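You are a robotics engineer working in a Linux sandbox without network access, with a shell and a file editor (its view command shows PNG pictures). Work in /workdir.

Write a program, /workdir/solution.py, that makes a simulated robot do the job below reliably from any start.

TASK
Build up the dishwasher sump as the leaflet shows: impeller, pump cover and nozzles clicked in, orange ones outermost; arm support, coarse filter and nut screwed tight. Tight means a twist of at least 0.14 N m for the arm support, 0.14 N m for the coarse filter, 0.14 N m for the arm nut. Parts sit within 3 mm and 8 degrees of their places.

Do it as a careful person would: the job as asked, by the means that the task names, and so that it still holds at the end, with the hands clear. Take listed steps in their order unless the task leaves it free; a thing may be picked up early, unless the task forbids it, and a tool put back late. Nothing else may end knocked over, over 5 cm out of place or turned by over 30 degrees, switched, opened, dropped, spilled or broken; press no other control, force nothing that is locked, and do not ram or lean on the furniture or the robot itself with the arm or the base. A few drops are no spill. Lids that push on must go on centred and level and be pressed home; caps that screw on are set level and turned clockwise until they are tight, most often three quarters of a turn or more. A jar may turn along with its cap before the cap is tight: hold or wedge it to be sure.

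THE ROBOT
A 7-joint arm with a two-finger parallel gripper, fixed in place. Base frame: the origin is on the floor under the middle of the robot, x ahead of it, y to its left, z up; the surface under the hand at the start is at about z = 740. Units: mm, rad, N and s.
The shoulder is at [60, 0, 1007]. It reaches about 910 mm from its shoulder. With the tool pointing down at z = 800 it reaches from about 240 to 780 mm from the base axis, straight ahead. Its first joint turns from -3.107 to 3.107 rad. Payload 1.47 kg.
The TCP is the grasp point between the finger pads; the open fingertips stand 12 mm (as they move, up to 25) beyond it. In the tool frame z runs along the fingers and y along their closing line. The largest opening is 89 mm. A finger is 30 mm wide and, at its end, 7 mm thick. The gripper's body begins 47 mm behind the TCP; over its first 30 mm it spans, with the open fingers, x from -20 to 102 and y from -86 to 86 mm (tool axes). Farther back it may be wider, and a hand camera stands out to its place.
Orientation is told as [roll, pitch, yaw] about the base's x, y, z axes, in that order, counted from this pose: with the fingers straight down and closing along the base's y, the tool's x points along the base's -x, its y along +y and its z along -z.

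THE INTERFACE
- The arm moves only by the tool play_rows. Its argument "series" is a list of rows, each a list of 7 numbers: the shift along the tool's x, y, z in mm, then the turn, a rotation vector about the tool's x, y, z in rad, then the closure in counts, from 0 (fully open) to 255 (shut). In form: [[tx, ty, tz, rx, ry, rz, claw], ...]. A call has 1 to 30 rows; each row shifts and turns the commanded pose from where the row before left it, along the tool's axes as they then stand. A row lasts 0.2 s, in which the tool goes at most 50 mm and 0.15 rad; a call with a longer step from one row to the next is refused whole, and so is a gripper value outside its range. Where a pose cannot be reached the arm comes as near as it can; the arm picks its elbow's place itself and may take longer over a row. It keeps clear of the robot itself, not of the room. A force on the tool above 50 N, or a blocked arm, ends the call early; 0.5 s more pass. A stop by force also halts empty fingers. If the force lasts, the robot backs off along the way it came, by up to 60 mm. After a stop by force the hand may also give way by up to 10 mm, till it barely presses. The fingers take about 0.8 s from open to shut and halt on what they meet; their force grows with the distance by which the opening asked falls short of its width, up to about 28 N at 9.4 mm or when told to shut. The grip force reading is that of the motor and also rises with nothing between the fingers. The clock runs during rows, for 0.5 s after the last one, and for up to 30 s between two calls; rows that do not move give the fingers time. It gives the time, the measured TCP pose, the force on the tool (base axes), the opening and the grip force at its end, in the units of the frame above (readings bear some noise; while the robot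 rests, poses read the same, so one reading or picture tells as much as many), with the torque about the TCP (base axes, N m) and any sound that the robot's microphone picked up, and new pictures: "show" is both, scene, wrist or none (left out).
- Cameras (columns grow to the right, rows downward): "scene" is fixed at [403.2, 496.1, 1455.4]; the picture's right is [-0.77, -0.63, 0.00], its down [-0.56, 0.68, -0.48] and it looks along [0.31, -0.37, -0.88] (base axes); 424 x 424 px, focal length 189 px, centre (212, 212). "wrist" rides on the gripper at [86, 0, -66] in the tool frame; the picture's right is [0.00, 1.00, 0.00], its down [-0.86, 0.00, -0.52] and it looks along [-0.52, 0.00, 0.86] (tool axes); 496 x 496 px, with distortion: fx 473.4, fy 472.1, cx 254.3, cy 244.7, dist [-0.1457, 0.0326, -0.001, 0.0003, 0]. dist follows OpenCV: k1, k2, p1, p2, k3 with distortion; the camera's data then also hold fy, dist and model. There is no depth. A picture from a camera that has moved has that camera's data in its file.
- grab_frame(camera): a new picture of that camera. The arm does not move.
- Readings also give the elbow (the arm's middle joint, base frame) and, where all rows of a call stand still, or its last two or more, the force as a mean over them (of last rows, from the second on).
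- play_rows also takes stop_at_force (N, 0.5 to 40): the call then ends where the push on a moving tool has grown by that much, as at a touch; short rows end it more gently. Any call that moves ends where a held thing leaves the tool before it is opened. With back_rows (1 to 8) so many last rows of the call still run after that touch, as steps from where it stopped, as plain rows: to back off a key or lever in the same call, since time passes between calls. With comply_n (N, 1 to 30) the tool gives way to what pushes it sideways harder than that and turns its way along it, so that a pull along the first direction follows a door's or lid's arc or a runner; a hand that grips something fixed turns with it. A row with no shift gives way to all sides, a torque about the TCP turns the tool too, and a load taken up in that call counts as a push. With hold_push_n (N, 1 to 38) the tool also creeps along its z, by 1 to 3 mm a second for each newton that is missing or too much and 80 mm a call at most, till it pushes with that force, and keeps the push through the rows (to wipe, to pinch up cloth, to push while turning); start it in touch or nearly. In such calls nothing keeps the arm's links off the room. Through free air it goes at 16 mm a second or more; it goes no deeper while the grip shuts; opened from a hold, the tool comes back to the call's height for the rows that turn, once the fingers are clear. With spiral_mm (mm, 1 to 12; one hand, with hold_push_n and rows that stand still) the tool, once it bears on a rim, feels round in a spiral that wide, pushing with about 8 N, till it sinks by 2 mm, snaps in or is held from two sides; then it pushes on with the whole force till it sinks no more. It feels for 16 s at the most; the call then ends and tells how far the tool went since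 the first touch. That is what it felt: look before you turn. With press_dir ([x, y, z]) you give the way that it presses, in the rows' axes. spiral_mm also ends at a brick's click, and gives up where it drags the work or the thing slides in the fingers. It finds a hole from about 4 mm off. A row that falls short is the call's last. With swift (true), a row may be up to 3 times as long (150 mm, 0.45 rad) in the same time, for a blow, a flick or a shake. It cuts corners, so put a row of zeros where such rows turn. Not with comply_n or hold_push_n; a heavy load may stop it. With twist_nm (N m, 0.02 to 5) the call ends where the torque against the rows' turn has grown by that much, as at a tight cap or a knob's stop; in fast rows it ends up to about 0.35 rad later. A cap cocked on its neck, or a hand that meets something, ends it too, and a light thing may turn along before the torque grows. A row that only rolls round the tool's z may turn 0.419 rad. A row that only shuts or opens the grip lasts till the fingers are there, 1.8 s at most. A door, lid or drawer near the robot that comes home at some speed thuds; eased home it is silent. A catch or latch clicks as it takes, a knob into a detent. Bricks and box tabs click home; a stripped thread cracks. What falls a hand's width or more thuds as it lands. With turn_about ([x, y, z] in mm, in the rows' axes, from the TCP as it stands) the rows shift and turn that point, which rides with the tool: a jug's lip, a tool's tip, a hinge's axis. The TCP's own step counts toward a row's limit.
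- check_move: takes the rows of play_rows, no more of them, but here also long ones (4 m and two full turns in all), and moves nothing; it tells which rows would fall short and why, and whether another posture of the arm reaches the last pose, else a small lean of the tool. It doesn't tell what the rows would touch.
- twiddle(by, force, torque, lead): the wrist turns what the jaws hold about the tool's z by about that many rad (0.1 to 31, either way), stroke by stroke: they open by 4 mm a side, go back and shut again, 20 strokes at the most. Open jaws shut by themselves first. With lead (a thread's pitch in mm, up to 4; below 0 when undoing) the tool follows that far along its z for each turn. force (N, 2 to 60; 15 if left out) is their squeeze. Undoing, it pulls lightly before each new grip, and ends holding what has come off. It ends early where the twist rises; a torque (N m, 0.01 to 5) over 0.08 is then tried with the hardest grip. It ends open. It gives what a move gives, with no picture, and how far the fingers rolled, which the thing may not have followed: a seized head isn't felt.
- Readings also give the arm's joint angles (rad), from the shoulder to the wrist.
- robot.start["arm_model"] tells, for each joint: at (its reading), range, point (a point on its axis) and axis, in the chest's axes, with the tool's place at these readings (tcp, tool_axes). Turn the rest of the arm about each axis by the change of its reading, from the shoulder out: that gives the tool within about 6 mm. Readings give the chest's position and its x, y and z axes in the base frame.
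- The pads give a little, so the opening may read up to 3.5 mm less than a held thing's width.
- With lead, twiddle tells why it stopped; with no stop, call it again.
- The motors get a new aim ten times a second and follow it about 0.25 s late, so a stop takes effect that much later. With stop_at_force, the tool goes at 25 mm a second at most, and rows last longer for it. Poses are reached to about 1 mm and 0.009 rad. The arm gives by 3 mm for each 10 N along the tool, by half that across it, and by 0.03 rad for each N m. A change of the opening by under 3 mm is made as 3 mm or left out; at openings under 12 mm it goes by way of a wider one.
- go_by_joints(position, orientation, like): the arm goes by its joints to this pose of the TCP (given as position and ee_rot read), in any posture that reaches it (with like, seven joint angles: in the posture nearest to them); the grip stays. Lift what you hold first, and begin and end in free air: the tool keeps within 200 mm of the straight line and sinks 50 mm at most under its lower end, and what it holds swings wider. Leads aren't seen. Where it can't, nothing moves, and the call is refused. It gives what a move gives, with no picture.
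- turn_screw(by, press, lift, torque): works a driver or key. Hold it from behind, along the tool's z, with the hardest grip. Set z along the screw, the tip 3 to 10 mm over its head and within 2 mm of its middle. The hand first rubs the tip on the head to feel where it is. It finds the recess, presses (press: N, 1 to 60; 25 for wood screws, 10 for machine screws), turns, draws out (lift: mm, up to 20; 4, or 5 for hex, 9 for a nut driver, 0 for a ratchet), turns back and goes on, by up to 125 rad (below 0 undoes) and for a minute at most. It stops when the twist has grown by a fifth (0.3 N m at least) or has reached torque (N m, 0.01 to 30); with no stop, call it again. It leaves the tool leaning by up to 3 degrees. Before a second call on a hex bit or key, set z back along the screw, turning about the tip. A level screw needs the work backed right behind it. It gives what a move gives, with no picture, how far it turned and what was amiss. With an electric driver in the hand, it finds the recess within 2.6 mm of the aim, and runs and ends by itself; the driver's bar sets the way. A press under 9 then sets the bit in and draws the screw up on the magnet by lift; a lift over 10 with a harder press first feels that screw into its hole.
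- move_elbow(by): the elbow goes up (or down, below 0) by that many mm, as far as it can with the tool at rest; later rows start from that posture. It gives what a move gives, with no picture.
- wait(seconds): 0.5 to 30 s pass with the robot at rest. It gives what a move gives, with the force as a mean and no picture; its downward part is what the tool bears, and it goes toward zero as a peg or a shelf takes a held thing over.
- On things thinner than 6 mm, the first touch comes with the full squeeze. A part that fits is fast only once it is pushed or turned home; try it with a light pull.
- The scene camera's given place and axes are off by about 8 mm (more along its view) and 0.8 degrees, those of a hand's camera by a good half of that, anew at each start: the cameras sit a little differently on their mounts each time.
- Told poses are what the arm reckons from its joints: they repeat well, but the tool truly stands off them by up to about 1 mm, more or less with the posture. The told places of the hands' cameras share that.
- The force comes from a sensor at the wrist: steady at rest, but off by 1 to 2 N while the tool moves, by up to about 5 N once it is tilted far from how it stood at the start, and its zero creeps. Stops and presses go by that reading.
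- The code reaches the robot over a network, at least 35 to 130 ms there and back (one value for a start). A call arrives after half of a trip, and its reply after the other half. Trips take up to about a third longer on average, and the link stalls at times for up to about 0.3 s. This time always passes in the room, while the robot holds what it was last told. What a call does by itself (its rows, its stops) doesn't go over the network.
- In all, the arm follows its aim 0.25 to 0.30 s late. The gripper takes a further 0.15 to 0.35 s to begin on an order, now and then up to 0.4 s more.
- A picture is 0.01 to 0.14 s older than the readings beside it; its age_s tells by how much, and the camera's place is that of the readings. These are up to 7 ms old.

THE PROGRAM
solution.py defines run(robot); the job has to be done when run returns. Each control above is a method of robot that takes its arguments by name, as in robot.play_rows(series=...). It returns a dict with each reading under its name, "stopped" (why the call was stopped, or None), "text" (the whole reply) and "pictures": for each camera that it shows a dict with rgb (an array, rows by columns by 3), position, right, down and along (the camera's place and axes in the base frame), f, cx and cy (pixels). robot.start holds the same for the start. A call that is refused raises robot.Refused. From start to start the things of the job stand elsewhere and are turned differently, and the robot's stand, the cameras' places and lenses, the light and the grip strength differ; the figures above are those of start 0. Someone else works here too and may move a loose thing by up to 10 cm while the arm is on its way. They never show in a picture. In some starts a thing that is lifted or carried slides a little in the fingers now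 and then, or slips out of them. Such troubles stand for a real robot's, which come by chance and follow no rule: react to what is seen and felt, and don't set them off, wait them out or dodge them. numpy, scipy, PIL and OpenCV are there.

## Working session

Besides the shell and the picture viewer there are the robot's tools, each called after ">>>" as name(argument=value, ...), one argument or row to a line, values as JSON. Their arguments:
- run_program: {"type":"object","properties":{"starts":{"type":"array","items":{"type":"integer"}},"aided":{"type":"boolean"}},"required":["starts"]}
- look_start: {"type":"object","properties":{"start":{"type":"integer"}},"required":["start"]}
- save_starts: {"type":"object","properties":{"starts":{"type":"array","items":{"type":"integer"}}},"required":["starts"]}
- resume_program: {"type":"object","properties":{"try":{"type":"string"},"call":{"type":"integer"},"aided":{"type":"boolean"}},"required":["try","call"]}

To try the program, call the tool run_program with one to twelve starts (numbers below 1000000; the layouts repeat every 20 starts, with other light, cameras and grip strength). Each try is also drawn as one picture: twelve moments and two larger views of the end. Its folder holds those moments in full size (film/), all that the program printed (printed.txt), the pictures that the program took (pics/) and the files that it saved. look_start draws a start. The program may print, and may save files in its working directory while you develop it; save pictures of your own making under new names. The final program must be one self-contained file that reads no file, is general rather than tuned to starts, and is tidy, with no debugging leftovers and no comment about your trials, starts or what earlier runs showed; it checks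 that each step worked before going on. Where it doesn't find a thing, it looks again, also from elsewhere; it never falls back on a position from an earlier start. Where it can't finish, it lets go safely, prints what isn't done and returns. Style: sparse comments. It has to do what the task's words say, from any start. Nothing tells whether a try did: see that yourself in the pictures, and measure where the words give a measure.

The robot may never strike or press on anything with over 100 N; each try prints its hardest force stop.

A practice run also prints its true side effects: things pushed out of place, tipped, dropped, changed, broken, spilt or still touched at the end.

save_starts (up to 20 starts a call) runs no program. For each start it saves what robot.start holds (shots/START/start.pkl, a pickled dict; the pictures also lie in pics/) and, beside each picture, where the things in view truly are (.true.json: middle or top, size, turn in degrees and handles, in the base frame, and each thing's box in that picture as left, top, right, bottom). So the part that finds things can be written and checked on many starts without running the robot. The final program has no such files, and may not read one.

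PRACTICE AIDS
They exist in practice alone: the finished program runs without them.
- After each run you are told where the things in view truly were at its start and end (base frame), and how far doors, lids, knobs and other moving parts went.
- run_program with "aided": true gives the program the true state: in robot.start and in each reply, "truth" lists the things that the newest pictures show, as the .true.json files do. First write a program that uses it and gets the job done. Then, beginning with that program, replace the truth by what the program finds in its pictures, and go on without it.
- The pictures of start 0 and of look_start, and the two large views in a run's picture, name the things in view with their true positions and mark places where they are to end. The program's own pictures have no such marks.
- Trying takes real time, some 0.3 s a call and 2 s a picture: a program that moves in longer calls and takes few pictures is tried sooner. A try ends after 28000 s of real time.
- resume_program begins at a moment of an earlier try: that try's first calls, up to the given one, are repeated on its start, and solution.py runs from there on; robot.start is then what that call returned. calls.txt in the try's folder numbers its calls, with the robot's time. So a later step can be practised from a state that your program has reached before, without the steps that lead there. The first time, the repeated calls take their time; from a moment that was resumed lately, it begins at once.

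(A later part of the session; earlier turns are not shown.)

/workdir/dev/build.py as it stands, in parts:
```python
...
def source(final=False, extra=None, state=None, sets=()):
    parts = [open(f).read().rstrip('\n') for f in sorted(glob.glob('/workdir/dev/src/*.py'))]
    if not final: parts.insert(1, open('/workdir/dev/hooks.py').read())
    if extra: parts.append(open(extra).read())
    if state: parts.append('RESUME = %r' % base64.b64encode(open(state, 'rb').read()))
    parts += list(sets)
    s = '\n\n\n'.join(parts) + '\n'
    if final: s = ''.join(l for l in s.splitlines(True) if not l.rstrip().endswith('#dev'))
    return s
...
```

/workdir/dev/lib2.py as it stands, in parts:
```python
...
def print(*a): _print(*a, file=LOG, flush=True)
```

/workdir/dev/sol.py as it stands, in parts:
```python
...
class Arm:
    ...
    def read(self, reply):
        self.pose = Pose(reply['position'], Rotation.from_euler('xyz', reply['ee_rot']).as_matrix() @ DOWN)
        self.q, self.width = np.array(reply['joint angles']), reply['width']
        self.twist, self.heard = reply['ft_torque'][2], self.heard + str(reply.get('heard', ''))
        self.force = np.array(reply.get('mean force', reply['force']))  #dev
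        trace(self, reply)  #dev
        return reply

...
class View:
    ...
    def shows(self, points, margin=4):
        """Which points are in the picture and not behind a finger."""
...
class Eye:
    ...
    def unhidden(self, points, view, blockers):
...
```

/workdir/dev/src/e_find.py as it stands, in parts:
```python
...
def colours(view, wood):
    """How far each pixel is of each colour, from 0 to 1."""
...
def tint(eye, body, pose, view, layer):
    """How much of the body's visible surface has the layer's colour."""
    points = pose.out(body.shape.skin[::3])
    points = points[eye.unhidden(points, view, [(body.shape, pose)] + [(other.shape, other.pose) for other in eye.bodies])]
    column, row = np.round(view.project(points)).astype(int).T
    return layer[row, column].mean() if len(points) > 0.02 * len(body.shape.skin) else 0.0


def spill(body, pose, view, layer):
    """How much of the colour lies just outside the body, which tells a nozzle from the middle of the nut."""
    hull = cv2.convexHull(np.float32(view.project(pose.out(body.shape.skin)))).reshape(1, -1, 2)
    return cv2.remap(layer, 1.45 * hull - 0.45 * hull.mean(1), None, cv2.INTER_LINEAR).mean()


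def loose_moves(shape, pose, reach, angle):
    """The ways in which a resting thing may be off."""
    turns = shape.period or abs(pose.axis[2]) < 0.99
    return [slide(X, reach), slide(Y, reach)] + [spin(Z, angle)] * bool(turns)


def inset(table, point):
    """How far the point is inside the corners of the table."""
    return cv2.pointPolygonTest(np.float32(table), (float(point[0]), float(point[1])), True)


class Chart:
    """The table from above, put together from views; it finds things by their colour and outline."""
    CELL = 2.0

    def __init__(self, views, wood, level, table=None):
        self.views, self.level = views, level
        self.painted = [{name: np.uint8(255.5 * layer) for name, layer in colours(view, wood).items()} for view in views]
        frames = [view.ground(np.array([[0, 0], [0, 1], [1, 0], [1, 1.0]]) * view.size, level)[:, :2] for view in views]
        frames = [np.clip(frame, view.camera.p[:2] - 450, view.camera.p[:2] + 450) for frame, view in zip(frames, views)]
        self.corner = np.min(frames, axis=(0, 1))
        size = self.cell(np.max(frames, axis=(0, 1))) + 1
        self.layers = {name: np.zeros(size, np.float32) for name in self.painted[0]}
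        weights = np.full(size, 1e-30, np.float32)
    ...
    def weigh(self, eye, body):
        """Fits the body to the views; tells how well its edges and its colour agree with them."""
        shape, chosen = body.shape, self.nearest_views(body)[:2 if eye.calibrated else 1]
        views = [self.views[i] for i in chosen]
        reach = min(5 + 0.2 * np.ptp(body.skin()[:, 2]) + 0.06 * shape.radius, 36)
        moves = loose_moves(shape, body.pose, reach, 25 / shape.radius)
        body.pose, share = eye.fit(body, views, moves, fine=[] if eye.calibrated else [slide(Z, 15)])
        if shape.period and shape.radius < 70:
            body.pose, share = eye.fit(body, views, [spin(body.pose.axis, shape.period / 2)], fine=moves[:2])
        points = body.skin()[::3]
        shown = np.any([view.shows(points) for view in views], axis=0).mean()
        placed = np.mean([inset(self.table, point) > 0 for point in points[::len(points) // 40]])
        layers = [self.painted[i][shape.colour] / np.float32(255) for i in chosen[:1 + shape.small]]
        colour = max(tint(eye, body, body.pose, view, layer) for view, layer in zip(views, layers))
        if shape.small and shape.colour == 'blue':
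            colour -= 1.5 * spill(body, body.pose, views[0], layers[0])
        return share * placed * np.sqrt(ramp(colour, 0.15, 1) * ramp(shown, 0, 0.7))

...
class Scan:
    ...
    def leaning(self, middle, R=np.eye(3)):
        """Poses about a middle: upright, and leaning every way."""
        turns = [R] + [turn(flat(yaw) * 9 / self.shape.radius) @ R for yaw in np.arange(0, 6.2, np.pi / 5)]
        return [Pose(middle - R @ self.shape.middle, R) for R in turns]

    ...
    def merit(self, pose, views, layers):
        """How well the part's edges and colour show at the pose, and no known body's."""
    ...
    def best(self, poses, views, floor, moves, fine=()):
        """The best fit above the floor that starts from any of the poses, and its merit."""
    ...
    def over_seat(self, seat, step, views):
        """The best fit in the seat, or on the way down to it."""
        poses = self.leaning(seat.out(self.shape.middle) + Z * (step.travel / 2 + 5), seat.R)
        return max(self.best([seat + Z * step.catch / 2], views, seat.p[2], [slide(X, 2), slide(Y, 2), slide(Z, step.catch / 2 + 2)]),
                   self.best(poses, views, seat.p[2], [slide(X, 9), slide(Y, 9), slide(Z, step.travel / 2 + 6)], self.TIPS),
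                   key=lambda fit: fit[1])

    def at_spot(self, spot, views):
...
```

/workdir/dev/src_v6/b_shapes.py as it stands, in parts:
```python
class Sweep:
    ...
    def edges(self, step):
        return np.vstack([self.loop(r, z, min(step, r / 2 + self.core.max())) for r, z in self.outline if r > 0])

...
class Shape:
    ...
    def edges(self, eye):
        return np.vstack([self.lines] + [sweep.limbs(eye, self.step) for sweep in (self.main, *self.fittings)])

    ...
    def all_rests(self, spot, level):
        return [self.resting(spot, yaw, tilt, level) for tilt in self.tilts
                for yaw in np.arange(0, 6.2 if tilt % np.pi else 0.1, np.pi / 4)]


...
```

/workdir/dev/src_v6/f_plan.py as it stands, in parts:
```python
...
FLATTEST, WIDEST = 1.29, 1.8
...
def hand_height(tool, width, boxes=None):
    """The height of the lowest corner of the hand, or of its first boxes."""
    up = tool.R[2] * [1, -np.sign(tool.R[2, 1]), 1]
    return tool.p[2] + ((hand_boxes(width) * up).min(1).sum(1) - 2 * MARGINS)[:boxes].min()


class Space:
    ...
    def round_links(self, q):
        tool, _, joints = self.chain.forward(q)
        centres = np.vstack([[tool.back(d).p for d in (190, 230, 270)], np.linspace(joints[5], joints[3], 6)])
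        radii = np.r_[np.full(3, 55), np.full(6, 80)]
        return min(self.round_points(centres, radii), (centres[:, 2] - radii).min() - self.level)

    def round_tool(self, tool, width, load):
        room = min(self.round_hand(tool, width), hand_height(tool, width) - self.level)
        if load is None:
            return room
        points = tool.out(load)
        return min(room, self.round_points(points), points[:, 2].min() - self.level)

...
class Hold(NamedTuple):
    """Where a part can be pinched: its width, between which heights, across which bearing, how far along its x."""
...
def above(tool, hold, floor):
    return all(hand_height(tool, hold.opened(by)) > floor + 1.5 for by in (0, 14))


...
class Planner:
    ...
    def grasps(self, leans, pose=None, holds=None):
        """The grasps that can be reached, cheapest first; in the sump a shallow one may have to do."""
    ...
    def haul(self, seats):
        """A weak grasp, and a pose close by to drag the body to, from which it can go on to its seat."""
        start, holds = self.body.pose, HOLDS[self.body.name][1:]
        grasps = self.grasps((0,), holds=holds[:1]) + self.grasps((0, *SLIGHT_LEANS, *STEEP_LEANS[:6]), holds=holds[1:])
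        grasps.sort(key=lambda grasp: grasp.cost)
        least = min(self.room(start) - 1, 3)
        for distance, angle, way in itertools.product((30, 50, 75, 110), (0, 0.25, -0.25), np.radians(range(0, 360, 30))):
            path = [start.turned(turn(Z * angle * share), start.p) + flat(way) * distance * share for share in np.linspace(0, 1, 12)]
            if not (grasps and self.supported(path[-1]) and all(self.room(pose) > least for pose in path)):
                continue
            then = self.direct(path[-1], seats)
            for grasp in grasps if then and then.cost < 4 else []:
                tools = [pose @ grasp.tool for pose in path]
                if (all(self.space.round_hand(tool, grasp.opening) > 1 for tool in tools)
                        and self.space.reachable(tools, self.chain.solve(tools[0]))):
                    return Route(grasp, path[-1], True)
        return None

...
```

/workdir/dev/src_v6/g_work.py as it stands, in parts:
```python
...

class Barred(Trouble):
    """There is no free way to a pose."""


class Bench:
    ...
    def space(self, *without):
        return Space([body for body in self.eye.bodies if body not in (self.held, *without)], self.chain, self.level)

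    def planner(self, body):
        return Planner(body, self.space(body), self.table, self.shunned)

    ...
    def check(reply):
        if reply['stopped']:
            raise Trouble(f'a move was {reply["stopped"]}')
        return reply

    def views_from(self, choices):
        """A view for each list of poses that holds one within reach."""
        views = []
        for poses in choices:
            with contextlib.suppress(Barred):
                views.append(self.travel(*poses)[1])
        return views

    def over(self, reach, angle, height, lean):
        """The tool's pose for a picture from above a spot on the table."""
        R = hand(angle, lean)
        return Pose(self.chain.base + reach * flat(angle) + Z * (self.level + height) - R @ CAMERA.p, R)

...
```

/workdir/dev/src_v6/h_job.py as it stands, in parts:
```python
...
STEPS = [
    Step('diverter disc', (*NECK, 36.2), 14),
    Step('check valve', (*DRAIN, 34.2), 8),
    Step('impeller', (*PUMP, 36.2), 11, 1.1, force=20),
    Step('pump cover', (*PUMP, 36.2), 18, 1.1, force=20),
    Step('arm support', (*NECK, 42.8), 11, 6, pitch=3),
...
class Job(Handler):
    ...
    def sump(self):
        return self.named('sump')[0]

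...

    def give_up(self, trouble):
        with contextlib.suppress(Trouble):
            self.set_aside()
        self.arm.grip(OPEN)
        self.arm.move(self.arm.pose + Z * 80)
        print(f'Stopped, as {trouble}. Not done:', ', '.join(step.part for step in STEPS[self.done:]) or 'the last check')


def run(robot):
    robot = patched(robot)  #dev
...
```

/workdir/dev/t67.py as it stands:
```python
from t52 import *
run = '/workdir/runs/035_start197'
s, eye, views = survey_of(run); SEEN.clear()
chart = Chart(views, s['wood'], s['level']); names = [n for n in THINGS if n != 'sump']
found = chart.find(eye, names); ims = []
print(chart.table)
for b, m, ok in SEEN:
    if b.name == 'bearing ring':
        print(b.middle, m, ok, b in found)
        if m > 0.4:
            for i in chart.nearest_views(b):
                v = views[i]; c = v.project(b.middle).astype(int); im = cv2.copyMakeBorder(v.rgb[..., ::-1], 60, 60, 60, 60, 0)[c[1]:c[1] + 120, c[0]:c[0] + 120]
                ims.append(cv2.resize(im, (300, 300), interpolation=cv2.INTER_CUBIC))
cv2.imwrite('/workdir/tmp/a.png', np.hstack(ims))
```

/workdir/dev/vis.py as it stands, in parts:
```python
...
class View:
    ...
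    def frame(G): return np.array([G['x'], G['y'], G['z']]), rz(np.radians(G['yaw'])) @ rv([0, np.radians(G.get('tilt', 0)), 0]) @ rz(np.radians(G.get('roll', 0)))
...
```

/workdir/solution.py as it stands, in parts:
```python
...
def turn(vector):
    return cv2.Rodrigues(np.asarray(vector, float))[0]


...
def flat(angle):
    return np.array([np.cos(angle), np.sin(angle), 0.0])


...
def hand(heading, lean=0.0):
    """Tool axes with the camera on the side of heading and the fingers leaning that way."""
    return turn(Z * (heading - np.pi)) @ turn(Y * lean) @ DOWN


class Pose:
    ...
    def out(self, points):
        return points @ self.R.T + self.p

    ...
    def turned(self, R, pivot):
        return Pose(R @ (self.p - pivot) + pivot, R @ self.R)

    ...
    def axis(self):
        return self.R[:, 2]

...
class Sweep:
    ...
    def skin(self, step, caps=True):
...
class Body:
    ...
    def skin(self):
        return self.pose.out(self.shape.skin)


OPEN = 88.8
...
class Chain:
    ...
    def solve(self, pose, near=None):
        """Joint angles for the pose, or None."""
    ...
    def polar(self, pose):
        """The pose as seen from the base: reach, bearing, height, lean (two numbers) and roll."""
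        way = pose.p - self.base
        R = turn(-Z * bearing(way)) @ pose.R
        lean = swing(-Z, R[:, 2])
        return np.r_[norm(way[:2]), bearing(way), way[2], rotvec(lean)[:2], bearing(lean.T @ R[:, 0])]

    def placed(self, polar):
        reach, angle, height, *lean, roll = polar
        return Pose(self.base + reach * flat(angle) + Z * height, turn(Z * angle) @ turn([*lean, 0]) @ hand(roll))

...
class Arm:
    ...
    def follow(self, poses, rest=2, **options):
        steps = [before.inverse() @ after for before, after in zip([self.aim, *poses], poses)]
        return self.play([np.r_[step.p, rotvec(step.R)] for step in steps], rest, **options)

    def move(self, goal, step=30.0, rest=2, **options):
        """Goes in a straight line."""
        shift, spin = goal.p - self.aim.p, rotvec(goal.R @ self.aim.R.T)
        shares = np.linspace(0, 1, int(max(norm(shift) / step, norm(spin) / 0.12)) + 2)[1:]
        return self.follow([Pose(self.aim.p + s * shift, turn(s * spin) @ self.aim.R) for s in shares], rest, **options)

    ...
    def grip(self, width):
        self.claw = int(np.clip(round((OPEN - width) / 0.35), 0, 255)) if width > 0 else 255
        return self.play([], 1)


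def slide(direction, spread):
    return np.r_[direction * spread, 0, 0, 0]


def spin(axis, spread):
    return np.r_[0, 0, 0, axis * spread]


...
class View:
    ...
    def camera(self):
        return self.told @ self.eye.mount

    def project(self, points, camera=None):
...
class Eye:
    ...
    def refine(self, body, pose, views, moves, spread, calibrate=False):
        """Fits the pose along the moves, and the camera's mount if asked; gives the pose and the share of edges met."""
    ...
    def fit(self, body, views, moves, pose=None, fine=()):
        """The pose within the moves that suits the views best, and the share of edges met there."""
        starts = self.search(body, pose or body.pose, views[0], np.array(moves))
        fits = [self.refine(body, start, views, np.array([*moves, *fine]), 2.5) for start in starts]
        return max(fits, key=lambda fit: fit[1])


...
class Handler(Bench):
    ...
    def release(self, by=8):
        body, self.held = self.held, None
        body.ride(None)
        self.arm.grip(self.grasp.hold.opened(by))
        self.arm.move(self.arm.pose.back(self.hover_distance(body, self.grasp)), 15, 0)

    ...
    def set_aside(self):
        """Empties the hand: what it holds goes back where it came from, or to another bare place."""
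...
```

View /workdir/tmp/a.png

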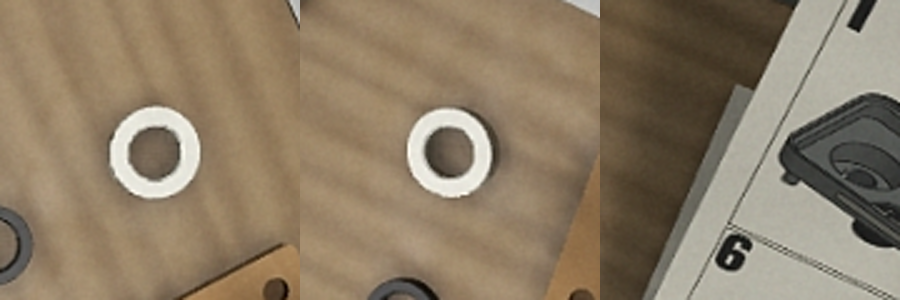

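```bash
cd /workdir/dev; python3 - <<'E'
p='src/e_find.py'; s=open(p).read()
old="""        shown = np.any([view.shows(points) for view in views], axis=0).mean()
"""
new="""        blockers = [(other.shape, other.pose) for other in eye.bodies if other is not body and not other.carrier]
        shown = np.any([eye.unhidden(points, view, blockers) for view in views], axis=0).mean()
"""
assert old in s; s=s.replace(old,new)
open(p,'w').write(s)
E
python3 t67.py; cp /tmp/o1.txt /tmp/p1.txt; cp /tmp/o2.txt /tmp/p2.txt
(python3 t52.py '035_start20[0267]' '035_start19[467]' '030_start15[59]' > /tmp/o1.txt 2>&1 &) ; python3 t52.py '034_start18[0345]' '028_start15[012]' '030_start16[18]' '035_start189' > /tmp/o2.txt 2>&1; sleep 20; grep -h missing /tmp/o1.txt /tmp/o2.txt | grep -v '\[\]'; diff /tmp/p1.txt /tmp/o1.txt | cut -c1-150;  diff /tmp/p2.txt /tmp/o2.txt | cut -c1-150
```

```text
[[ 236.22 -647.22]
 [ 926.22 -647.22]
 [ 926.22  554.78]
 [ 236.22  554.78]]
[355.68 336.89 744.63] 0.6224505955248713 True True
[865.73 222.71 744.63] 0.30093394933041673 False False
[ 556.23 -528.63  744.63] 0.252003200972855 False False
43c43
<     bearing ring taken [0.62] best other ['0.53 on leaflet', '0.25 on impeller']
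---
>     bearing ring taken [0.62] best other ['0.30 on leaflet', '0.25 on impeller']
```

```bash
cd /workdir/dev; python3 - <<'E'
p='src/h_job.py'; s=open(p).read()
old="""        with contextlib.suppress(Trouble):
            self.set_aside()
        self.arm.grip(OPEN)
        self.arm.move(self.arm.pose + Z * 80)
"""
new="""        with contextlib.suppress(Trouble):
            self.set_aside()
        with contextlib.suppress(Trouble):
            if self.held:
                self.arm.move(self.arm.pose + Z * (self.level - 5 - self.held.skin()[:, 2].min()), 5, stop_at_force=3)
                self.release()
            self.arm.move(self.arm.pose + Z * 80)
"""
assert old in s; s=s.replace(old,new)
old="""    def give_up(self, trouble):
"""
new="""    def give_up(self, trouble):
        \"\"\"Lets go of a held part only where it rests, and tells what is left.\"\"\"
"""
assert old in s; s=s.replace(old,new)
open(p,'w').write(s)
E
python3 build.py --final; cd ..; wc solution.py; awk '{ if (length($0) > 120) print length($0) ": " NR }' solution.py | sort -n | tail -70 | tr '\n' ' '
python3 - <<'E'
import ast, re, collections
src=open('/workdir/solution.py').read(); t=ast.parse(src)
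words=collections.Counter(re.findall(r'[A-Za-z_]\w*', src))
for n in ast.walk(t):
    if isinstance(n,(ast.FunctionDef,ast.ClassDef)) and words[n.name]<2 : print('unused def', n.name)
    if isinstance(n,ast.FunctionDef):
        stores={x.id for x in ast.walk(n) if isinstance(x,ast.Name) and isinstance(x.ctx,ast.Store)}|{a.arg for a in n.args.args}
        loads={x.id for x in ast.walk(n) if isinstance(x,ast.Name) and isinstance(x.ctx,ast.Load)}
        u=stores-loads-{'_','self'}
        if u: print(n.name,'unused',u)
attrs_s={x.attr for x in ast.walk(t) if isinstance(x,ast.Attribute) and isinstance(x.ctx,ast.Store)}
attrs_l={x.attr for x in ast.walk(t) if isinstance(x,ast.Attribute) and isinstance(x.ctx,ast.Load)}
print('attrs never read', attrs_s-attrs_l)
for n in t.body:
    if isinstance(n,ast.Assign):
        for x in ast.walk(n):
            if isinstance(x,ast.Name) and isinstance(x.ctx,ast.Store) and words[x.id]<2: print('unused const',x.id)
import builtins
defined={x.id for x in ast.walk(t) if isinstance(x,ast.Name) and isinstance(x.ctx,ast.Store)}|{n.name for n in ast.walk(t) if isinstance(n,(ast.FunctionDef,ast.ClassDef))}|{a.arg for n in ast.walk(t) if isinstance(n,ast.arguments) for a in n.args+([n.vararg] if n.vararg else [])+([n.kwarg] if n.kwarg else [])}|{a.asname or a.name for n in ast.walk(t) if isinstance(n,(ast.Import,ast.ImportFrom)) for a in n.names}|{n.name for n in ast.walk(t) if isinstance(n,ast.ExceptHandler)}
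print('undefined',{x.id for x in ast.walk(t) if isinstance(x,ast.Name)}-defined-set(dir(builtins)))
E
grep -n '#' solution.py
```

```text
 1941 11668 98348 solution.py
121: 1047 121: 1327 121: 1343 121: 1602 121: 1740 121: 1845 121: 246 121: 726 121: 728 121: 794 121: 926 122: 1242 122: 1316 122: 1933 123: 1609 123: 1810 123: 698 124: 1183 124: 824 124: 943 125: 267 126: 1091 126: 1104 126: 1449 126: 1690 126: 857 127: 1338 127: 869 127: 936 128: 1143 128: 1633 128: 1860 129: 1310 129: 1348 129: 1452 131: 1346 131: 1390 132: 949 133: 1243 133: 923 134: 1383 134: 942 unused def run
unused def __matmul__
unused def __add__
attrs never read set()
undefined set()
```

```bash
cd /workdir/dev; cat hooks.py; cat sumry.py; cat lg.sh
```

```text
import pickle, os, time as _time
_LOG = None
_CALLS = [0]
_T = [0.0]
np.set_printoptions(suppress=True, precision=2, linewidth=200)
def log(*a):
    global _LOG
    if _LOG is None: _LOG = open('log.txt', 'w')
    print('[%d %.0f]' % (_CALLS[0], _T[0]), *a, file=_LOG, flush=True)
_LAST = [None]
def note_call(control, arguments):
    _LAST[0] = (control, {k: (len(v) if k == 'series' else v) for k, v in arguments.items() if k not in ('like', 'orientation', 'position', 'press_dir', 'turn_about') and v != 'none'})
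    if control == 'go_by_joints': _LAST[0] = (control, np.array(arguments['like']))
def trace(arm, reply):
    _T[0] = reply['t']
    if reply.get('pictures'): TRUTH['now'] = reply.get('truth')
    if _LAST[0] is None: return
    _CALLS[0] += 1
    known = ('stopped', 'text', 't', 'position', 'ee_rot', 'force', 'mean force', 'ft_torque', 'width', 'grasp_force', 'joint angles', 'elbow', "joints allow a turn about the tool's z of", 'pictures', 'chest position', 'chest axes', 'truth')
    extra = {k: v for k, v in reply.items() if k not in known}
    log('   .', _LAST[0][0][:5], _LAST[0][1], 'p', reply['position'], 'F', arm.force.round(1), 'T', reply['ft_torque'], 'w', reply['width'], 'STOP %s' % reply['stopped'][8:(45 if 'as was asked' in reply['stopped'] else 160)] if reply['stopped'] else '', {k: v for k, v in extra.items() if not k.startswith('stopped')} or '', 'dq %s' % (arm.q - _LAST[0][1]) if _LAST[0][0] == 'go_by_joints' and np.abs(arm.q - _LAST[0][1]).max() > 0.1 else '')
def save_view(name, reply, arm):
    pickle.dump(dict(pic=reply['pictures']['wrist'], p=arm.pose.p, R=arm.pose.R, q=arm.q, width=arm.width, truth=reply.get('truth')), open(name + '.pkl', 'wb'))
def overlay(eye, body, pose, view, zoom=2, crop=True):
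    im = cv2.resize((255 * (view.rgb[..., ::-1] / 255.) ** .7).astype(np.uint8), None, fx=zoom, fy=zoom, interpolation=cv2.INTER_CUBIC)
    edges = eye.outline(body, pose, view)
    if len(edges) < 3: return im
    _, px, n = eye.image(edges, pose, view); off, st = view.nearest_edges(px, n, 1.0)
    for u, d, s in zip(px, off, st): cv2.circle(im, tuple(np.round((u + .5) * zoom - .5).astype(int)), 1, (0, 255, 0) if abs(d) < .8 and s > .17 else (0, 0, 255), -1)
    if crop:
        lo, hi = (np.maximum(px.min(0) - 15, 0) * zoom).astype(int), ((px.max(0) + 15) * zoom).astype(int)
        im = im[lo[1]:hi[1], lo[0]:hi[0]]
    return im
SEEN = []
def seen(body, merit, ok): SEEN.append((body, merit, ok))
_N = [0]
TRUTH = {}
_NAMES = {'dishwasher sump': 'sump', 'pump impeller': 'impeller'}
def true_of(body, pose):
    m = pose.out(body.shape.middle)
    c = [t for t in TRUTH.get('now') or [] if _NAMES.get(t['name'], t['name']) == body.name]
    if not c: return ''
    t = min(c, key=lambda t: norm(np.array(t['centre']) - m))
    return 'ERR %s tilt %.1f/%.1f yaw %.1f/%.1f' % (m - t['centre'], np.degrees(between(pose.axis, Z)), t['tilt'], np.degrees(pose.yaw), t['yaw'])
def report(what, job, body, pose, share, view):
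    _N[0] += 1
    d = (pose.out(body.shape.middle) - body.middle)
    log(what, '#%d' % _N[0], body.name, 'share %.2f' % share, 'moved', d, 'tool', d @ view.tool.R, 'rot', np.degrees(rotvec(pose.R @ body.pose.R.T) @ view.tool.R), true_of(body, pose))
    cv2.imwrite('o%03d_%s_%s.jpg' % (_N[0], what, body.name.replace(' ', '')), overlay(job.eye, body, pose, view, 1, False), [cv2.IMWRITE_JPEG_QUALITY, 88])
    pickle.dump(dict(pic=view.picture, p=view.tool.p, R=view.tool.R, width=view.width, state=state_of(job), body=job.eye.bodies.index(body) if body in job.eye.bodies else None, truth=TRUTH.get('now')), open('o%03d.pkl' % _N[0], 'wb'))
def probe(job, what):
    if not PROBE: return
    view = job.look(); body = job.held; x, y, z = job.arm.pose.R.T
    report(what, job, body, *job.eye.fit(body, [view], [slide(X, 2), slide(Y, 2)]), view)
PROBE = True
def state_of(job):
    B = job.eye.bodies
    return dict(bodies=[(b.name, b.local.p, b.local.R, 'arm' if b.carrier is job.arm else B.index(b.carrier) if b.carrier else None) for b in B], mount=(job.eye.mount.p, job.eye.mount.R), level=job.level, wood=job.wood, table=job.table,
                done=getattr(job, 'done', 0), aim=(job.arm.aim.p, job.arm.aim.R), claw=job.arm.claw, start=job.start, calls=_CALLS[0], n=_N[0])
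def checkpoint(job):
    log('=== STEP', job.done, STEPS[job.done].part if job.done < len(STEPS) else 'end', 'after call', _CALLS[0], 'cpu %.0f' % _time.process_time())
    pickle.dump(state_of(job), open('state%02d.pkl' % job.done, 'wb'))
    if job.done >= STOP_AT: raise KeyError('stop')
STOP_AT = 99
RESUME = None
def restore(job, s):
    job.eye.bodies = B = [Body(n, Pose(p, R)) for n, p, R, _ in s['bodies']]
    for b, (_, _, _, c) in zip(B, s['bodies']): b.carrier = job.arm if c == 'arm' else None if c is None else B[c]; b.fast = c not in ('arm', None) and b.name in ('arm support', 'coarse filter', 'arm nut')
    job.eye.mount, job.eye.calibrated, job.level, job.wood = Pose(*s['mount']), True, s['level'], s['wood']
    job.table = s['table']
_KEEP = ('arm_model', 'chest position', 'chest axes')
def _state():
    import base64
    return pickle.loads(base64.b64decode(RESUME))
def patched(robot):
    if RESUME is None: return robot
    class R2:
        start = {**robot.start, **_state()['start']}
        def __getattr__(self, k): return getattr(robot, k)
    return R2()
def resume(job):
    job.start = {k: job.arm.robot.start[k] for k in _KEEP}
    if RESUME is None: return
    s = _state(); restore(job, s); job.explore = lambda: None
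    job.done, job.arm.aim, job.arm.claw = s["done"], Pose(*s["aim"]) if s["aim"] else job.arm.pose, s["claw"]; _CALLS[0] = s['calls']; _N[0] = s['n']
def scanned(scan, fits, views, poses): scan.fits = getattr(scan, 'fits', []) + fits; scan.sets = getattr(scan, 'sets', []) + [(views, poses[0].out(scan.body.shape.middle))] * (len(poses) > 1)
def _pack(v): return dict(pic=v.picture, p=v.tool.p, R=v.tool.R, width=v.width, truth=getattr(v, 'truth', None))
def scan_done(job, scan, fits, views):
    _N[0] += 1; b = scan.body; allv = views + [v for vs, _ in scan.sets for v in vs]
    TRUTH['now'] = [t for v in allv for t in getattr(v, 'truth', None) or [] if not any(norm(k.middle - t['centre']) < 5 for k in job.named(b.name))]
    log('SCAN #%d' % _N[0], b.name, [round(float(f[1]), 2) for f in fits], 'at', job.sump.pose.into(b.middle), true_of(b, b.pose))
    pickle.dump(dict(views=[_pack(v) for v in views], sets=[([_pack(v) for v in vs], m) for vs, m in scan.sets], state=state_of(job), name=b.name), open('s%03d.pkl' % _N[0], 'wb'))
    ims = [cv2.resize(overlay(job.eye, b, f[0], v, 3), (240, 240)) for f, (vs, _) in zip(fits, scan.sets) for v in (vs * 4)[:4]]
    cv2.imwrite('s%03d.jpg' % _N[0], np.vstack([np.hstack(ims[i:i + 4]) for i in range(0, len(ims), 4)]))
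FITS = []
def measured(fits): FITS[:] = fits
import sys, glob, re
for f in sorted(glob.glob('/workdir/runs/%s*/log.txt' % sys.argv[1])):
    L = open(f).read().splitlines(); print('##', f.split('/')[3], L[-1][:12])
    step = None; snaps = []; tight = []; seated = []; last = None; spir = []; maxf = 0
    for l in L:
        if '=== STEP' in l:
            if last: tight.append(last); last = None
            step = l.split('STEP ')[1].split(' after')[0]
        if "'snap'" in l or 'snap' in l and 'heard' in l: snaps.append(step.split()[0] + ':' + re.search(r"'stop_at_force': ([\d.]+)", l).group(1)[:4] if 'stop_at_force' in l else step.split()[0] + ':?')
        if 'thud' in l or 'crack' in l: print('   ', step, 'HEARD', l[:12], l[l.index('heard'):][:40])
        if '] tighten' in l: last = l.split()[-1][:5]
        if '] seated' in l: seated.append(re.search(r'share ([\d.]+)', l).group(1))
        if 'spiral' in l: spir.append(step.split()[0])
        if re.search(r'\] (TROUBLE|LOST|search|SCAN|unwind|sump hidden|missing \[.+\])', l): print('   ', step, '|', l[:150])
    print('    snaps', ' '.join(snaps), '| tight', tight, '| seated', ' '.join(seated), '| spirals', spir)
#!/bin/bash
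# lg.sh RUN FROM TO: compact log of calls FROM..TO
awk -v a=$2 -v b=$3 '{n=substr($1,2)+0; if (n>=a && n<=b) print}' /workdir/runs/$1/log.txt | grep -v "\] way \|\] landed" | sed "s/play_ //; s/'series': //; s/stop_at_force/saf/; s/, 'show': 'wrist'/ pic/; s/; the commanded pose.*//; s/the force on the tool chang//; s/  */ /g; s/ moved \[[^]]*\]//" | cut -c1-${4:-190}
```

```bash
cd /workdir/dev; for f in src/*.py; do awk -v f=$f '{ if (length($0) > 120 && $0 !~ /#dev$/) print f ":" NR ":" $0 }' $f; done
```

```text
src/b_shapes.py:139:                       (15, 62.8), (10, 62.8), (10, 101), (8.3, 102.7), (4, 102.7), (4, 112), (2.9, 113.3), (0, 113.3)]),
src/b_shapes.py:160:        'blue', Sweep([(0, 12), (4.3, 12), (4.3, 0), (14.9, 0), (14.9, 12.8), (12.8, 15.9), (0, 15.9)]), tilts=(0, 90, 180)),
src/e_find.py:38:    points = points[eye.unhidden(points, view, [(body.shape, pose)] + [(other.shape, other.pose) for other in eye.bodies])]
src/e_find.py:66:        self.painted = [{name: np.uint8(255.5 * layer) for name, layer in colours(view, wood).items()} for view in views]
src/e_find.py:68:        frames = [np.clip(frame, view.camera.p[:2] - 450, view.camera.p[:2] + 450) for frame, view in zip(frames, views)]
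src/e_find.py:134:        return [pose for score, pose in found if score > (0.2 if shape.small else 0.45) * max(seed[0] for seed in found)]
src/e_find.py:164:        for large in ('sump', 'filter screen', 'spray arm', 'leaflet', 'coarse filter', 'arm support', 'fine filter', None):
src/e_find.py:198:            ends = [view.project(body.pose.out(edges[:, :3] + side * body.shape.step * edges[:, 3:])) for side in (-0.6, 0.6)]
src/e_find.py:210:        layer = colours(view, self.wood)[self.shape.colour] * (1 - cv2.morphologyEx(known, cv2.MORPH_CLOSE, np.ones((11, 11))))
src/e_find.py:266:            shares.append(self.eye.refine(body, pose, [view], np.array([slide(axis, 0.25) for axis in view.camera.R.T[:2]]), 1.5)[1])
src/e_find.py:269:        colour, stray = max((tint(self.eye, body, pose, *pair), spill(body, pose, *pair)) for pair in zip(views, layers))
src/e_find.py:280:        fits = [(pose, self.merit(pose, views, layers) * (pose.out(self.shape.skin)[:, 2].min() > floor - 3)) for pose in fits]
src/e_find.py:288:        return max(self.best([seat + Z * step.catch / 2], views, seat.p[2], [slide(X, 2), slide(Y, 2), slide(Z, step.catch / 2 + 2)]),
src/e_find.py:289:                   self.best(poses, views, seat.p[2], [slide(X, 9), slide(Y, 9), slide(Z, step.travel / 2 + 6)], self.TIPS),
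src/e_find.py:295:            return self.best(self.shape.all_rests(spot, level), views, level - 20, [*self.SHIFTS[:2], spin(Z, 0.45)], [slide(Z, 2)])
src/f_plan.py:95:    'spray arm': [Hold(48, 2, 16, np.pi / 2), Hold(39, 16.8, 20), *(Hold(30, 2, 16, np.pi / 2, x) for x in (135, -135))],
src/f_plan.py:139:        high_enough = not (shape.small and FLATTEST < abs(lean) < WIDEST) or hand_height(tool, hold.width, 1) > hold.low - 1.5
src/f_plan.py:152:        return pose + Z * max(0, pose.out(shape.skin)[:, 2].min() + 2.5 - hand_height(pose @ grasp.tool, grasp.hold.width, 1))
src/f_plan.py:191:        cost, tool = next(((cost, frame @ tool) for cost, tool in places if above(pose @ frame @ tool, hold, floor)), (0, None))
src/f_plan.py:231:        room = np.minimum(cKDTree(self.space.points[:, :2]).query(grid)[0], [inset(self.table, spot) - 15 for spot in grid])
src/f_plan.py:290:        for distance, angle, way in itertools.product((30, 50, 75, 110), (0, 0.25, -0.25), np.radians(range(0, 360, 30))):
src/f_plan.py:291:            path = [start.turned(turn(Z * angle * share), start.p) + flat(way) * distance * share for share in np.linspace(0, 1, 12)]
src/g_work.py:41:            up, over = (np.r_[end[0] + np.clip(470 - end[0], -pull, pull), end[1], top + rise, end[3:]] for end in (here, there))
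src/g_work.py:47:        """Takes the tool to the first of the goals that a free way leads to; gives its number and the view from there."""
src/g_work.py:59:                    reply = self.check(self.arm.follow(sum((leg[1::2] + leg[-1:] for leg in legs), []), 1, show='wrist'))
src/g_work.py:72:            up = np.r_[here[0] + np.clip(470 - here[0], -pull, pull), here[1], min(here[2] + rise, self.level + 380), here[3:]]
src/g_work.py:77:        plain = self.chain.solve(self.chain.placed(np.r_[470, here[1], self.level + 340, 0, 0, np.clip(here[5], -2, 2)]))
src/g_work.py:80:            path = self.arm.q + shares * (plain - self.arm.q) + np.sin(np.pi * shares) * raised * np.array([0, -1, 0, -1, 0, 0, 0])
src/g_work.py:82:            if min(min(space.round_tool(tool, self.arm.width, load), space.round_links(q)) for tool, q in zip(tools, path)) > 20:
src/g_work.py:117:        return self.views_from([self.over(far, angle + aside / far, height, np.clip(0.45 + np.arctan((reach - far) / height), 0, 0.9))
src/g_work.py:124:        sides = [[Pose(spot + Z * height, hand(way + angle)) for height in (105, 150, 200)] for angle in np.linspace(2.4, -2.4, 7)]
src/g_work.py:186:        fits = [self.eye.fit(body, [view], loose_moves(shape, pose, 7, min(12 / shape.radius, 0.45)), pose) for pose in poses]
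src/g_work.py:190:            pose, share = self.eye.fit(body, [view], [spin(pose.axis, shape.period / 2)], pose, loose_moves(shape, pose, 3, 0.1))
src/h_job.py:45:        return [Pose(place, turn(Z * (self.sump.pose.yaw + angle))) for angle in np.arange(0, 6.2, period or np.pi / 12)]
src/h_job.py:52:        return seat if np.hypot(x, y) < 2.5 and z < step.catch + 2.5 and body.pose.axis[2] > 0.995 and not turned else None
src/h_job.py:77:        """Looks for a part round its last place, in the sump and all over the table; after false finds it begins further on."""
src/h_job.py:138:        for moves, fine, least in (([spin(Z, 0.12), tip], shifts, 0.5), ([spin(Z, 0.1), *np.multiply(shifts, 5)], [tip], 0.5),
src/h_job.py:192:        """Lands a nozzle beside its hole and slides it there, as a touch on the rim would set the spray arm spinning."""
src/h_job.py:267:        """Presses or screws the held part home, if it needs that, and lets go. A part on its thread is never pulled at."""
src/h_job.py:304:        for grasp, by in itertools.product(self.planner(body).grasps((0,)), (angle, angle - np.sign(angle) * 2 * np.pi)):
src/h_job.py:319:        self.arm.follow([self.arm.aim.turned(turn(Z * a), body.pose.p) for a in np.linspace(0, by, int(abs(by) / 0.1) + 2)[1:]])
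src/h_job.py:395:        print(f'Stopped, as {trouble}. Not done:', ', '.join(step.part for step in STEPS[self.done:]) or 'the last check')
```

```bash
cd /workdir/dev; cp -r src src_v7pre; cat > /tmp/wrap.py <<'E'
def sub(f, old, new):
    p='/workdir/dev/src/'+f; s=open(p).read(); assert s.count(old)==1, (f, old, s.count(old)); open(p,'w').write(s.replace(old,new))
b='b_shapes.py'
sub(b,"""(4, 102.7), (4, 112), (2.9, 113.3), (0, 113.3)]),
        tilts=(0, 110.8)),""","""(4, 102.7), (4, 112), (2.9, 113.3),
                       (0, 113.3)]), tilts=(0, 110.8)),""")
sub(b,"""(12.8, 15.9), (0, 15.9)]), tilts=(0, 90, 180)),""","""(12.8, 15.9), (0, 15.9)]),
        tilts=(0, 90, 180)),""")
e='e_find.py'
sub(e,"""    points = points[eye.unhidden(points, view, [(body.shape, pose)] + [(other.shape, other.pose) for other in eye.bodies])]
""","""    blockers = [(body.shape, pose)] + [(other.shape, other.pose) for other in eye.bodies]
    points = points[eye.unhidden(points, view, blockers)]
""")
sub(e,"""        self.painted = [{name: np.uint8(255.5 * layer) for name, layer in colours(view, wood).items()} for view in views]
""","""        self.painted = [{name: np.uint8(255.5 * layer) for name, layer in colours(view, wood).items()}
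                        for view in views]
""")
sub(e,"""        frames = [np.clip(frame, view.camera.p[:2] - 450, view.camera.p[:2] + 450) for frame, view in zip(frames, views)]
""","""        frames = [frame.clip(view.camera.p[:2] - 450, view.camera.p[:2] + 450) for frame, view in zip(frames, views)]
""")
sub(e,"""        return [pose for score, pose in found if score > (0.2 if shape.small else 0.45) * max(seed[0] for seed in found)]
""","""        least = (0.2 if shape.small else 0.45) * max((score for score, _ in found), default=0)
        return [pose for score, pose in found if score > least]
""")
sub(e,"""        for large in ('sump', 'filter screen', 'spray arm', 'leaflet', 'coarse filter', 'arm support', 'fine filter', None):
""","""        for large in (*self.LARGE, None):
""")
sub(e,'''    CELL = 2.0
''','''    CELL = 2.0
    LARGE = 'sump', 'filter screen', 'spray arm', 'leaflet', 'coarse filter', 'arm support', 'fine filter'
''')
sub(e,"""            ends = [view.project(body.pose.out(edges[:, :3] + side * body.shape.step * edges[:, 3:])) for side in (-0.6, 0.6)]
""","""            ends = [view.project(body.pose.out(edges[:, :3] + side * body.shape.step * edges[:, 3:]))
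                    for side in (-0.6, 0.6)]
""")
sub(e,"""        layer = colours(view, self.wood)[self.shape.colour] * (1 - cv2.morphologyEx(known, cv2.MORPH_CLOSE, np.ones((11, 11))))
""","""        known = cv2.morphologyEx(known, cv2.MORPH_CLOSE, np.ones((11, 11)))
        layer = colours(view, self.wood)[self.shape.colour] * (1 - known)
""")
sub(e,"""            shares.append(self.eye.refine(body, pose, [view], np.array([slide(axis, 0.25) for axis in view.camera.R.T[:2]]), 1.5)[1])
""","""            play = np.array([slide(axis, 0.25) for axis in view.camera.R.T[:2]])
            shares.append(self.eye.refine(body, pose, [view], play, 1.5)[1])
""")
sub(e,"""        colour, stray = max((tint(self.eye, body, pose, *pair), spill(body, pose, *pair)) for pair in zip(views, layers))
""","""        colour, stray = max((tint(self.eye, body, pose, view, layer), spill(body, pose, view, layer))
                            for view, layer in zip(views, layers))
""")
sub(e,"""        fits = [(pose, self.merit(pose, views, layers) * (pose.out(self.shape.skin)[:, 2].min() > floor - 3)) for pose in fits]
""","""        fits = [(pose, self.merit(pose, views, layers) * (pose.out(self.shape.skin)[:, 2].min() > floor - 3))
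                for pose in fits]
""")
sub(e,"""        poses = self.leaning(seat.out(self.shape.middle) + Z * (step.travel / 2 + 5), seat.R)
        return max(self.best([seat + Z * step.catch / 2], views, seat.p[2], [slide(X, 2), slide(Y, 2), slide(Z, step.catch / 2 + 2)]),
                   self.best(poses, views, seat.p[2], [slide(X, 9), slide(Y, 9), slide(Z, step.travel / 2 + 6)], self.TIPS),
                   key=lambda fit: fit[1])
""","""        catch, travel, floor = step.catch / 2, step.travel / 2, seat.p[2]
        seated = self.best([seat + Z * catch], views, floor, [slide(X, 2), slide(Y, 2), slide(Z, catch + 2)])
        poses = self.leaning(seat.out(self.shape.middle) + Z * (travel + 5), seat.R)
        stuck = self.best(poses, views, floor, [slide(X, 9), slide(Y, 9), slide(Z, travel + 6)], self.TIPS)
        return max(seated, stuck, key=lambda fit: fit[1])
""")
sub(e,"""            return self.best(self.shape.all_rests(spot, level), views, level - 20, [*self.SHIFTS[:2], spin(Z, 0.45)], [slide(Z, 2)])
""","""            moves = [*self.SHIFTS[:2], spin(Z, 0.45)]
            return self.best(self.shape.all_rests(spot, level), views, level - 20, moves, [slide(Z, 2)])
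""")
f='f_plan.py'
sub(f,"""Hold(39, 16.8, 20), *(Hold(30""","""Hold(39, 16.8, 20),
                  *(Hold(30""")
sub(f,"""        high_enough = not (shape.small and FLATTEST < abs(lean) < WIDEST) or hand_height(tool, hold.width, 1) > hold.low - 1.5
""","""        flat_on_small = shape.small and FLATTEST < abs(lean) < WIDEST
        high_enough = not flat_on_small or hand_height(tool, hold.width, 1) > hold.low - 1.5
""")
sub(f,"""        return pose + Z * max(0, pose.out(shape.skin)[:, 2].min() + 2.5 - hand_height(pose @ grasp.tool, grasp.hold.width, 1))
""","""        fingers = hand_height(pose @ grasp.tool, grasp.hold.width, 1)
        return pose + Z * max(0, pose.out(shape.skin)[:, 2].min() + 2.5 - fingers)
""")
sub(f,"""        cost, tool = next(((cost, frame @ tool) for cost, tool in places if above(pose @ frame @ tool, hold, floor)), (0, None))
""","""        places = ((cost, frame @ tool) for cost, tool in places if above(pose @ frame @ tool, hold, floor))
        cost, tool = next(places, (0, None))
""")
sub(f,"""        room = np.minimum(cKDTree(self.space.points[:, :2]).query(grid)[0], [inset(self.table, spot) - 15 for spot in grid])
""","""        room = cKDTree(self.space.points[:, :2]).query(grid)[0]
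        room = np.minimum(room, [inset(self.table, spot) - 15 for spot in grid])
""")
sub(f,"""        least = min(self.room(start) - 1, 3)
        for distance, angle, way in itertools.product((30, 50, 75, 110), (0, 0.25, -0.25), np.radians(range(0, 360, 30))):
            path = [start.turned(turn(Z * angle * share), start.p) + flat(way) * distance * share for share in np.linspace(0, 1, 12)]
""","""        least, ways = min(self.room(start) - 1, 3), np.radians(range(0, 360, 30))
        for distance, angle, way in itertools.product((30, 50, 75, 110), (0, 0.25, -0.25), ways):
            path = [start.turned(turn(Z * angle * share), start.p) + flat(way) * distance * share
                    for share in np.linspace(0, 1, 12)]
""")
g='g_work.py'
sub(g,"""            up, over = (np.r_[end[0] + np.clip(470 - end[0], -pull, pull), end[1], top + rise, end[3:]] for end in (here, there))
""","""            up, over = (drawn_in(end, pull, top + rise) for end in (here, there))
""")
sub(g,"""            up = np.r_[here[0] + np.clip(470 - here[0], -pull, pull), here[1], min(here[2] + rise, self.level + 380), here[3:]]
""","""            up = drawn_in(here, pull, min(here[2] + rise, self.level + 380))
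""")
sub(g,"""

class Barred(Trouble):
""","""
EASY_REACH = 470


def drawn_in(polar, pull, height):
    \"\"\"A polar pose brought to a height, and nearer to an easy reach.\"\"\"
    return np.r_[polar[0] + np.clip(EASY_REACH - polar[0], -pull, pull), polar[1], height, polar[3:]]


class Barred(Trouble):
""")
sub(g,"""Takes the tool to the first of the goals that a free way leads to; gives its number and the view from there.""","""Takes the tool to the first goal that a free way leads to; gives its number and the view from there.""")
sub(g,"""                    reply = self.check(self.arm.follow(sum((leg[1::2] + leg[-1:] for leg in legs), []), 1, show='wrist'))
""","""                    rows = sum((leg[1::2] + leg[-1:] for leg in legs), [])
                    reply = self.check(self.arm.follow(rows, 1, show='wrist'))
""")
sub(g,"""        plain = self.chain.solve(self.chain.placed(np.r_[470, here[1], self.level + 340, 0, 0, np.clip(here[5], -2, 2)]))
        shares = np.linspace(0, 1, 25)[:, None]
""","""        polar = np.r_[EASY_REACH, here[1], self.level + 340, 0, 0, np.clip(here[5], -2, 2)]
        plain = self.chain.solve(self.chain.placed(polar))
        shares, lifting = np.linspace(0, 1, 25)[:, None], np.array([0, -1, 0, -1, 0, 0, 0])
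""")
sub(g,"""raised * np.array([0, -1, 0, -1, 0, 0, 0])
""","""raised * lifting
""")
sub(g,"""            if min(min(space.round_tool(tool, self.arm.width, load), space.round_links(q)) for tool, q in zip(tools, path)) > 20:
""","""            if all(space.round_tool(tool, self.arm.width, load) > 20 and space.round_links(q) > 20
                   for tool, q in zip(tools, path)):
""")
sub(g,"""        return self.views_from([self.over(far, angle + aside / far, height, np.clip(0.45 + np.arctan((reach - far) / height), 0, 0.9))
                                for height, far in ((380, np.clip(reach, 400, 700)), (420, np.clip(reach, 480, 620)))]
                               for aside in (-45, 45))
""","""        stands = [(far, height, np.clip(0.45 + np.arctan((reach - far) / height), 0, 0.9))
                  for height, far in ((380, np.clip(reach, 400, 700)), (420, np.clip(reach, 480, 620)))]
        return self.views_from([self.over(far, angle + aside / far, height, lean) for far, height, lean in stands]
                               for aside in (-45, 45))
""")
sub(g,"""        sides = [[Pose(spot + Z * height, hand(way + angle)) for height in (105, 150, 200)] for angle in np.linspace(2.4, -2.4, 7)]
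""","""        sides = [[Pose(spot + Z * height, hand(way + angle)) for height in (105, 150, 200)]
                 for angle in np.linspace(2.4, -2.4, 7)]
""")
sub(g,"""        fits = [self.eye.fit(body, [view], loose_moves(shape, pose, 7, min(12 / shape.radius, 0.45)), pose) for pose in poses]
""","""        angle = min(12 / shape.radius, 0.45)
        fits = [self.eye.fit(body, [view], loose_moves(shape, pose, 7, angle), pose) for pose in poses]
""")
sub(g,"""            pose, share = self.eye.fit(body, [view], [spin(pose.axis, shape.period / 2)], pose, loose_moves(shape, pose, 3, 0.1))
""","""            fine = loose_moves(shape, pose, 3, 0.1)
            pose, share = self.eye.fit(body, [view], [spin(pose.axis, shape.period / 2)], pose, fine)
""")
h='h_job.py'
sub(h,"""        return [Pose(place, turn(Z * (self.sump.pose.yaw + angle))) for angle in np.arange(0, 6.2, period or np.pi / 12)]
""","""        return [Pose(place, turn(Z * yaw)) for yaw in self.sump.pose.yaw + np.arange(0, 6.2, period or np.pi / 12)]
""")
sub(h,"""        return seat if np.hypot(x, y) < 2.5 and z < step.catch + 2.5 and body.pose.axis[2] > 0.995 and not turned else None
""","""        home = np.hypot(x, y) < 2.5 and z < step.catch + 2.5 and body.pose.axis[2] > 0.995
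        return seat if home and not turned else None
""")
sub(h,"""Looks for a part round its last place, in the sump and all over the table; after false finds it begins further on.""","""Looks round the part's last place, in the sump and all over the table; false finds change the order.""")
sub(h,"""        for moves, fine, least in (([spin(Z, 0.12), tip], shifts, 0.5), ([spin(Z, 0.1), *np.multiply(shifts, 5)], [tip], 0.5),
""","""        for moves, fine, least in (([spin(Z, 0.12), tip], shifts, 0.5),
                                   ([spin(Z, 0.1), *np.multiply(shifts, 5)], [tip], 0.5),
""")
sub(h,"""Lands a nozzle beside its hole and slides it there, as a touch on the rim would set the spray arm spinning.""","""Lands a nozzle beside its hole and slides it there, as a touch on the rim would spin the spray arm.""")
sub(h,"""Presses or screws the held part home, if it needs that, and lets go. A part on its thread is never pulled at.""","""Presses or screws the held part home, if it needs that, and lets go; it never pulls at a thread.""")
sub(h,"""        for grasp, by in itertools.product(self.planner(body).grasps((0,)), (angle, angle - np.sign(angle) * 2 * np.pi)):
""","""        both_ways = angle, angle - np.sign(angle) * 2 * np.pi
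        for grasp, by in itertools.product(self.planner(body).grasps((0,)), both_ways):
""")
sub(h,"""        self.arm.follow([self.arm.aim.turned(turn(Z * a), body.pose.p) for a in np.linspace(0, by, int(abs(by) / 0.1) + 2)[1:]])
""","""        angles = np.linspace(0, by, int(abs(by) / 0.1) + 2)[1:]
        self.arm.follow([self.arm.aim.turned(turn(Z * a), body.pose.p) for a in angles])
""")
sub(h,"""        print(f'Stopped, as {trouble}. Not done:', ', '.join(step.part for step in STEPS[self.done:]) or 'the last check')
""","""        left = ', '.join(step.part for step in STEPS[self.done:]) or 'the last check'
        print(f'Stopped, as {trouble}. Not done: {left}')
""")
E
python3 /tmp/wrap.py && python3 build.py --final && awk 'length($0) > 120' ../solution.py; cat mock.py | head -60
```

```text
from off import *
import traceback
L = pickle.load(open('/workdir/tmp/layouts.pkl', 'rb'))
class Fake:
    class Refused(Exception): pass
    def __init__(s, k):
        s.start = pickle.load(open(f'/workdir/shots/{k}/start.pkl', 'rb')); s.chain = Chain(s.start); s.q = np.array(s.start['joint angles']); s.pose = s.chain.forward(s.q)[0]; s.t = 0; s.w = OPEN; s.n = 0; s.notes = []
    def reply(s): s.n += 1; return dict(t=s.t, position=s.pose.p.round(2).tolist(), ee_rot=Rotation.from_matrix(s.pose.R @ DOWN).as_euler('xyz'), width=s.w, force=[0, 0, 0], ft_torque=[0, 0, 0], stopped=None, text='', **{'joint angles': s.q})
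    def play_rows(s, series, **o):
        assert len(series) <= 30
        for r in series:
            assert norm(r[:3]) <= 50 and (norm(r[3:6]) <= 0.15 or (not any(r[:5]) and abs(r[5]) < .419)), r
            s.pose = s.pose @ Pose(r[:3], turn(r[3:6])); q = s.chain.solve(s.pose, s.q); s.t += 0.2
            if q is None: s.notes.append('noik@%s' % STEPS[min(s.job.done, len(STEPS) - 1)].part)
            else: s.q = q
            s.w = OPEN - .35 * r[6] if r[6] < 255 else s.next_width
        s.t += .6; return s.reply()
    def go_by_joints(s, position, orientation, like):
        s.q = np.array(like); s.pose = s.chain.forward(s.q)[0]; s.t += 3; s.notes.append('jump@%s' % STEPS[s.job.done].part); return s.reply()
sol.seated = lambda *a: None; NOTES = []; sol.log = lambda *a: NOTES.append(a) if a[0] in ('TROUBLE', 'route') else None; sol.PROBE = False; sol.checkpoint = lambda j: None; sol.report = lambda *a: None
class MJob(Job):
    def look(s, r=None): return None
    def measure(s, b, v): return True
    def measure_load(s, v): return 1
    def fit_sump(s, *a): return True
    def fit_spray_arm(s, *a): return True
    def screw(s, *a): pass
    def press(s, *a): pass
    def explore(s): pass
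    def mount(s, b, step): b.fast = bool(step.pitch); b.ride(s.named(step.base)[0])
    def slide_in(s, body, seat): s.arm.move(seat @ body.local.inverse())
    def lower(s, body, goal, step): s.arm.move(goal @ body.local.inverse())
    def close_on(s, b, g): s.arm.robot.next_width = g.hold.width; s.picks += 1; return super().close_on(b, g)
if __name__ == '__main__':
  for k in map(int, sys.argv[1:]):
    r = Fake(k); job = r.job = MJob(r); job.picks = 0; t0 = time.time()
    job.eye.bodies = [Body(n, Pose(p, R)) for n, p, R in L[k]['bodies']]; job.table = L[k]['table']; job.eye.calibrated = True
    job.eye.fit = lambda body, *a, **k: (body.pose, 1.0)
    if k == 19: b = min(job.named('blue nozzle'), key=lambda b: norm(b.middle - job.named('coarse filter')[0].middle)); b.pose = b.shape.resting(np.array([415., 314]))
    if k in (7, 9): b = min(job.named('blue nozzle'), key=lambda b: norm(b.middle[:2] - {7: (533, 450), 9: (235, 395)}[k])); b.pose = b.shape.resting(b.middle, np.radians({7: 95, 9: 0}[k]), np.pi / 2)
    if os.environ.get('LIE'):
        for nm in ('check valve', 'orange nozzle'): b = job.named(nm)[0]; b.pose = b.shape.resting(b.middle, k * 2.4, b.shape.tilts[1])
    if os.environ.get('ODD'):
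        for b, t in zip([*job.named('blue nozzle')[:3], *job.named('arm nut')], (57, 130, 180, 180 if k % 2 else 90)): b.pose = b.shape.resting(b.middle, k * 2.4 + t, np.radians(t))
    B = job.eye.bodies; job.eye.bodies = []; job.arm.move(job.arm.pose + Z * (1120 - job.arm.pose.p[2])); NOTES.clear(); n = len(job.survey()); job.eye.bodies = B
    try: job.work(); res = 'ok'
    except Trouble as t: res = 'FAIL %s: %s %s' % (STEPS[job.done].part, t, [f.name for f in traceback.extract_tb(t.__traceback__)][2:])
    print(k, res, 'views', n, 'picks', job.picks, 'calls', r.n, 'sim %.0f' % r.t, 'cpu %.0f' % (time.time() - t0), sorted(set(r.notes)), [str(a[1]) for a in NOTES if a[0] == 'TROUBLE'], [(a[1][:8], round(a[4])) for a in NOTES if a[0] == 'route' and (a[4] and ('nozzle' in a[1] or abs(a[4]) > 35) or a[3].width == 39)], flush=True)
```

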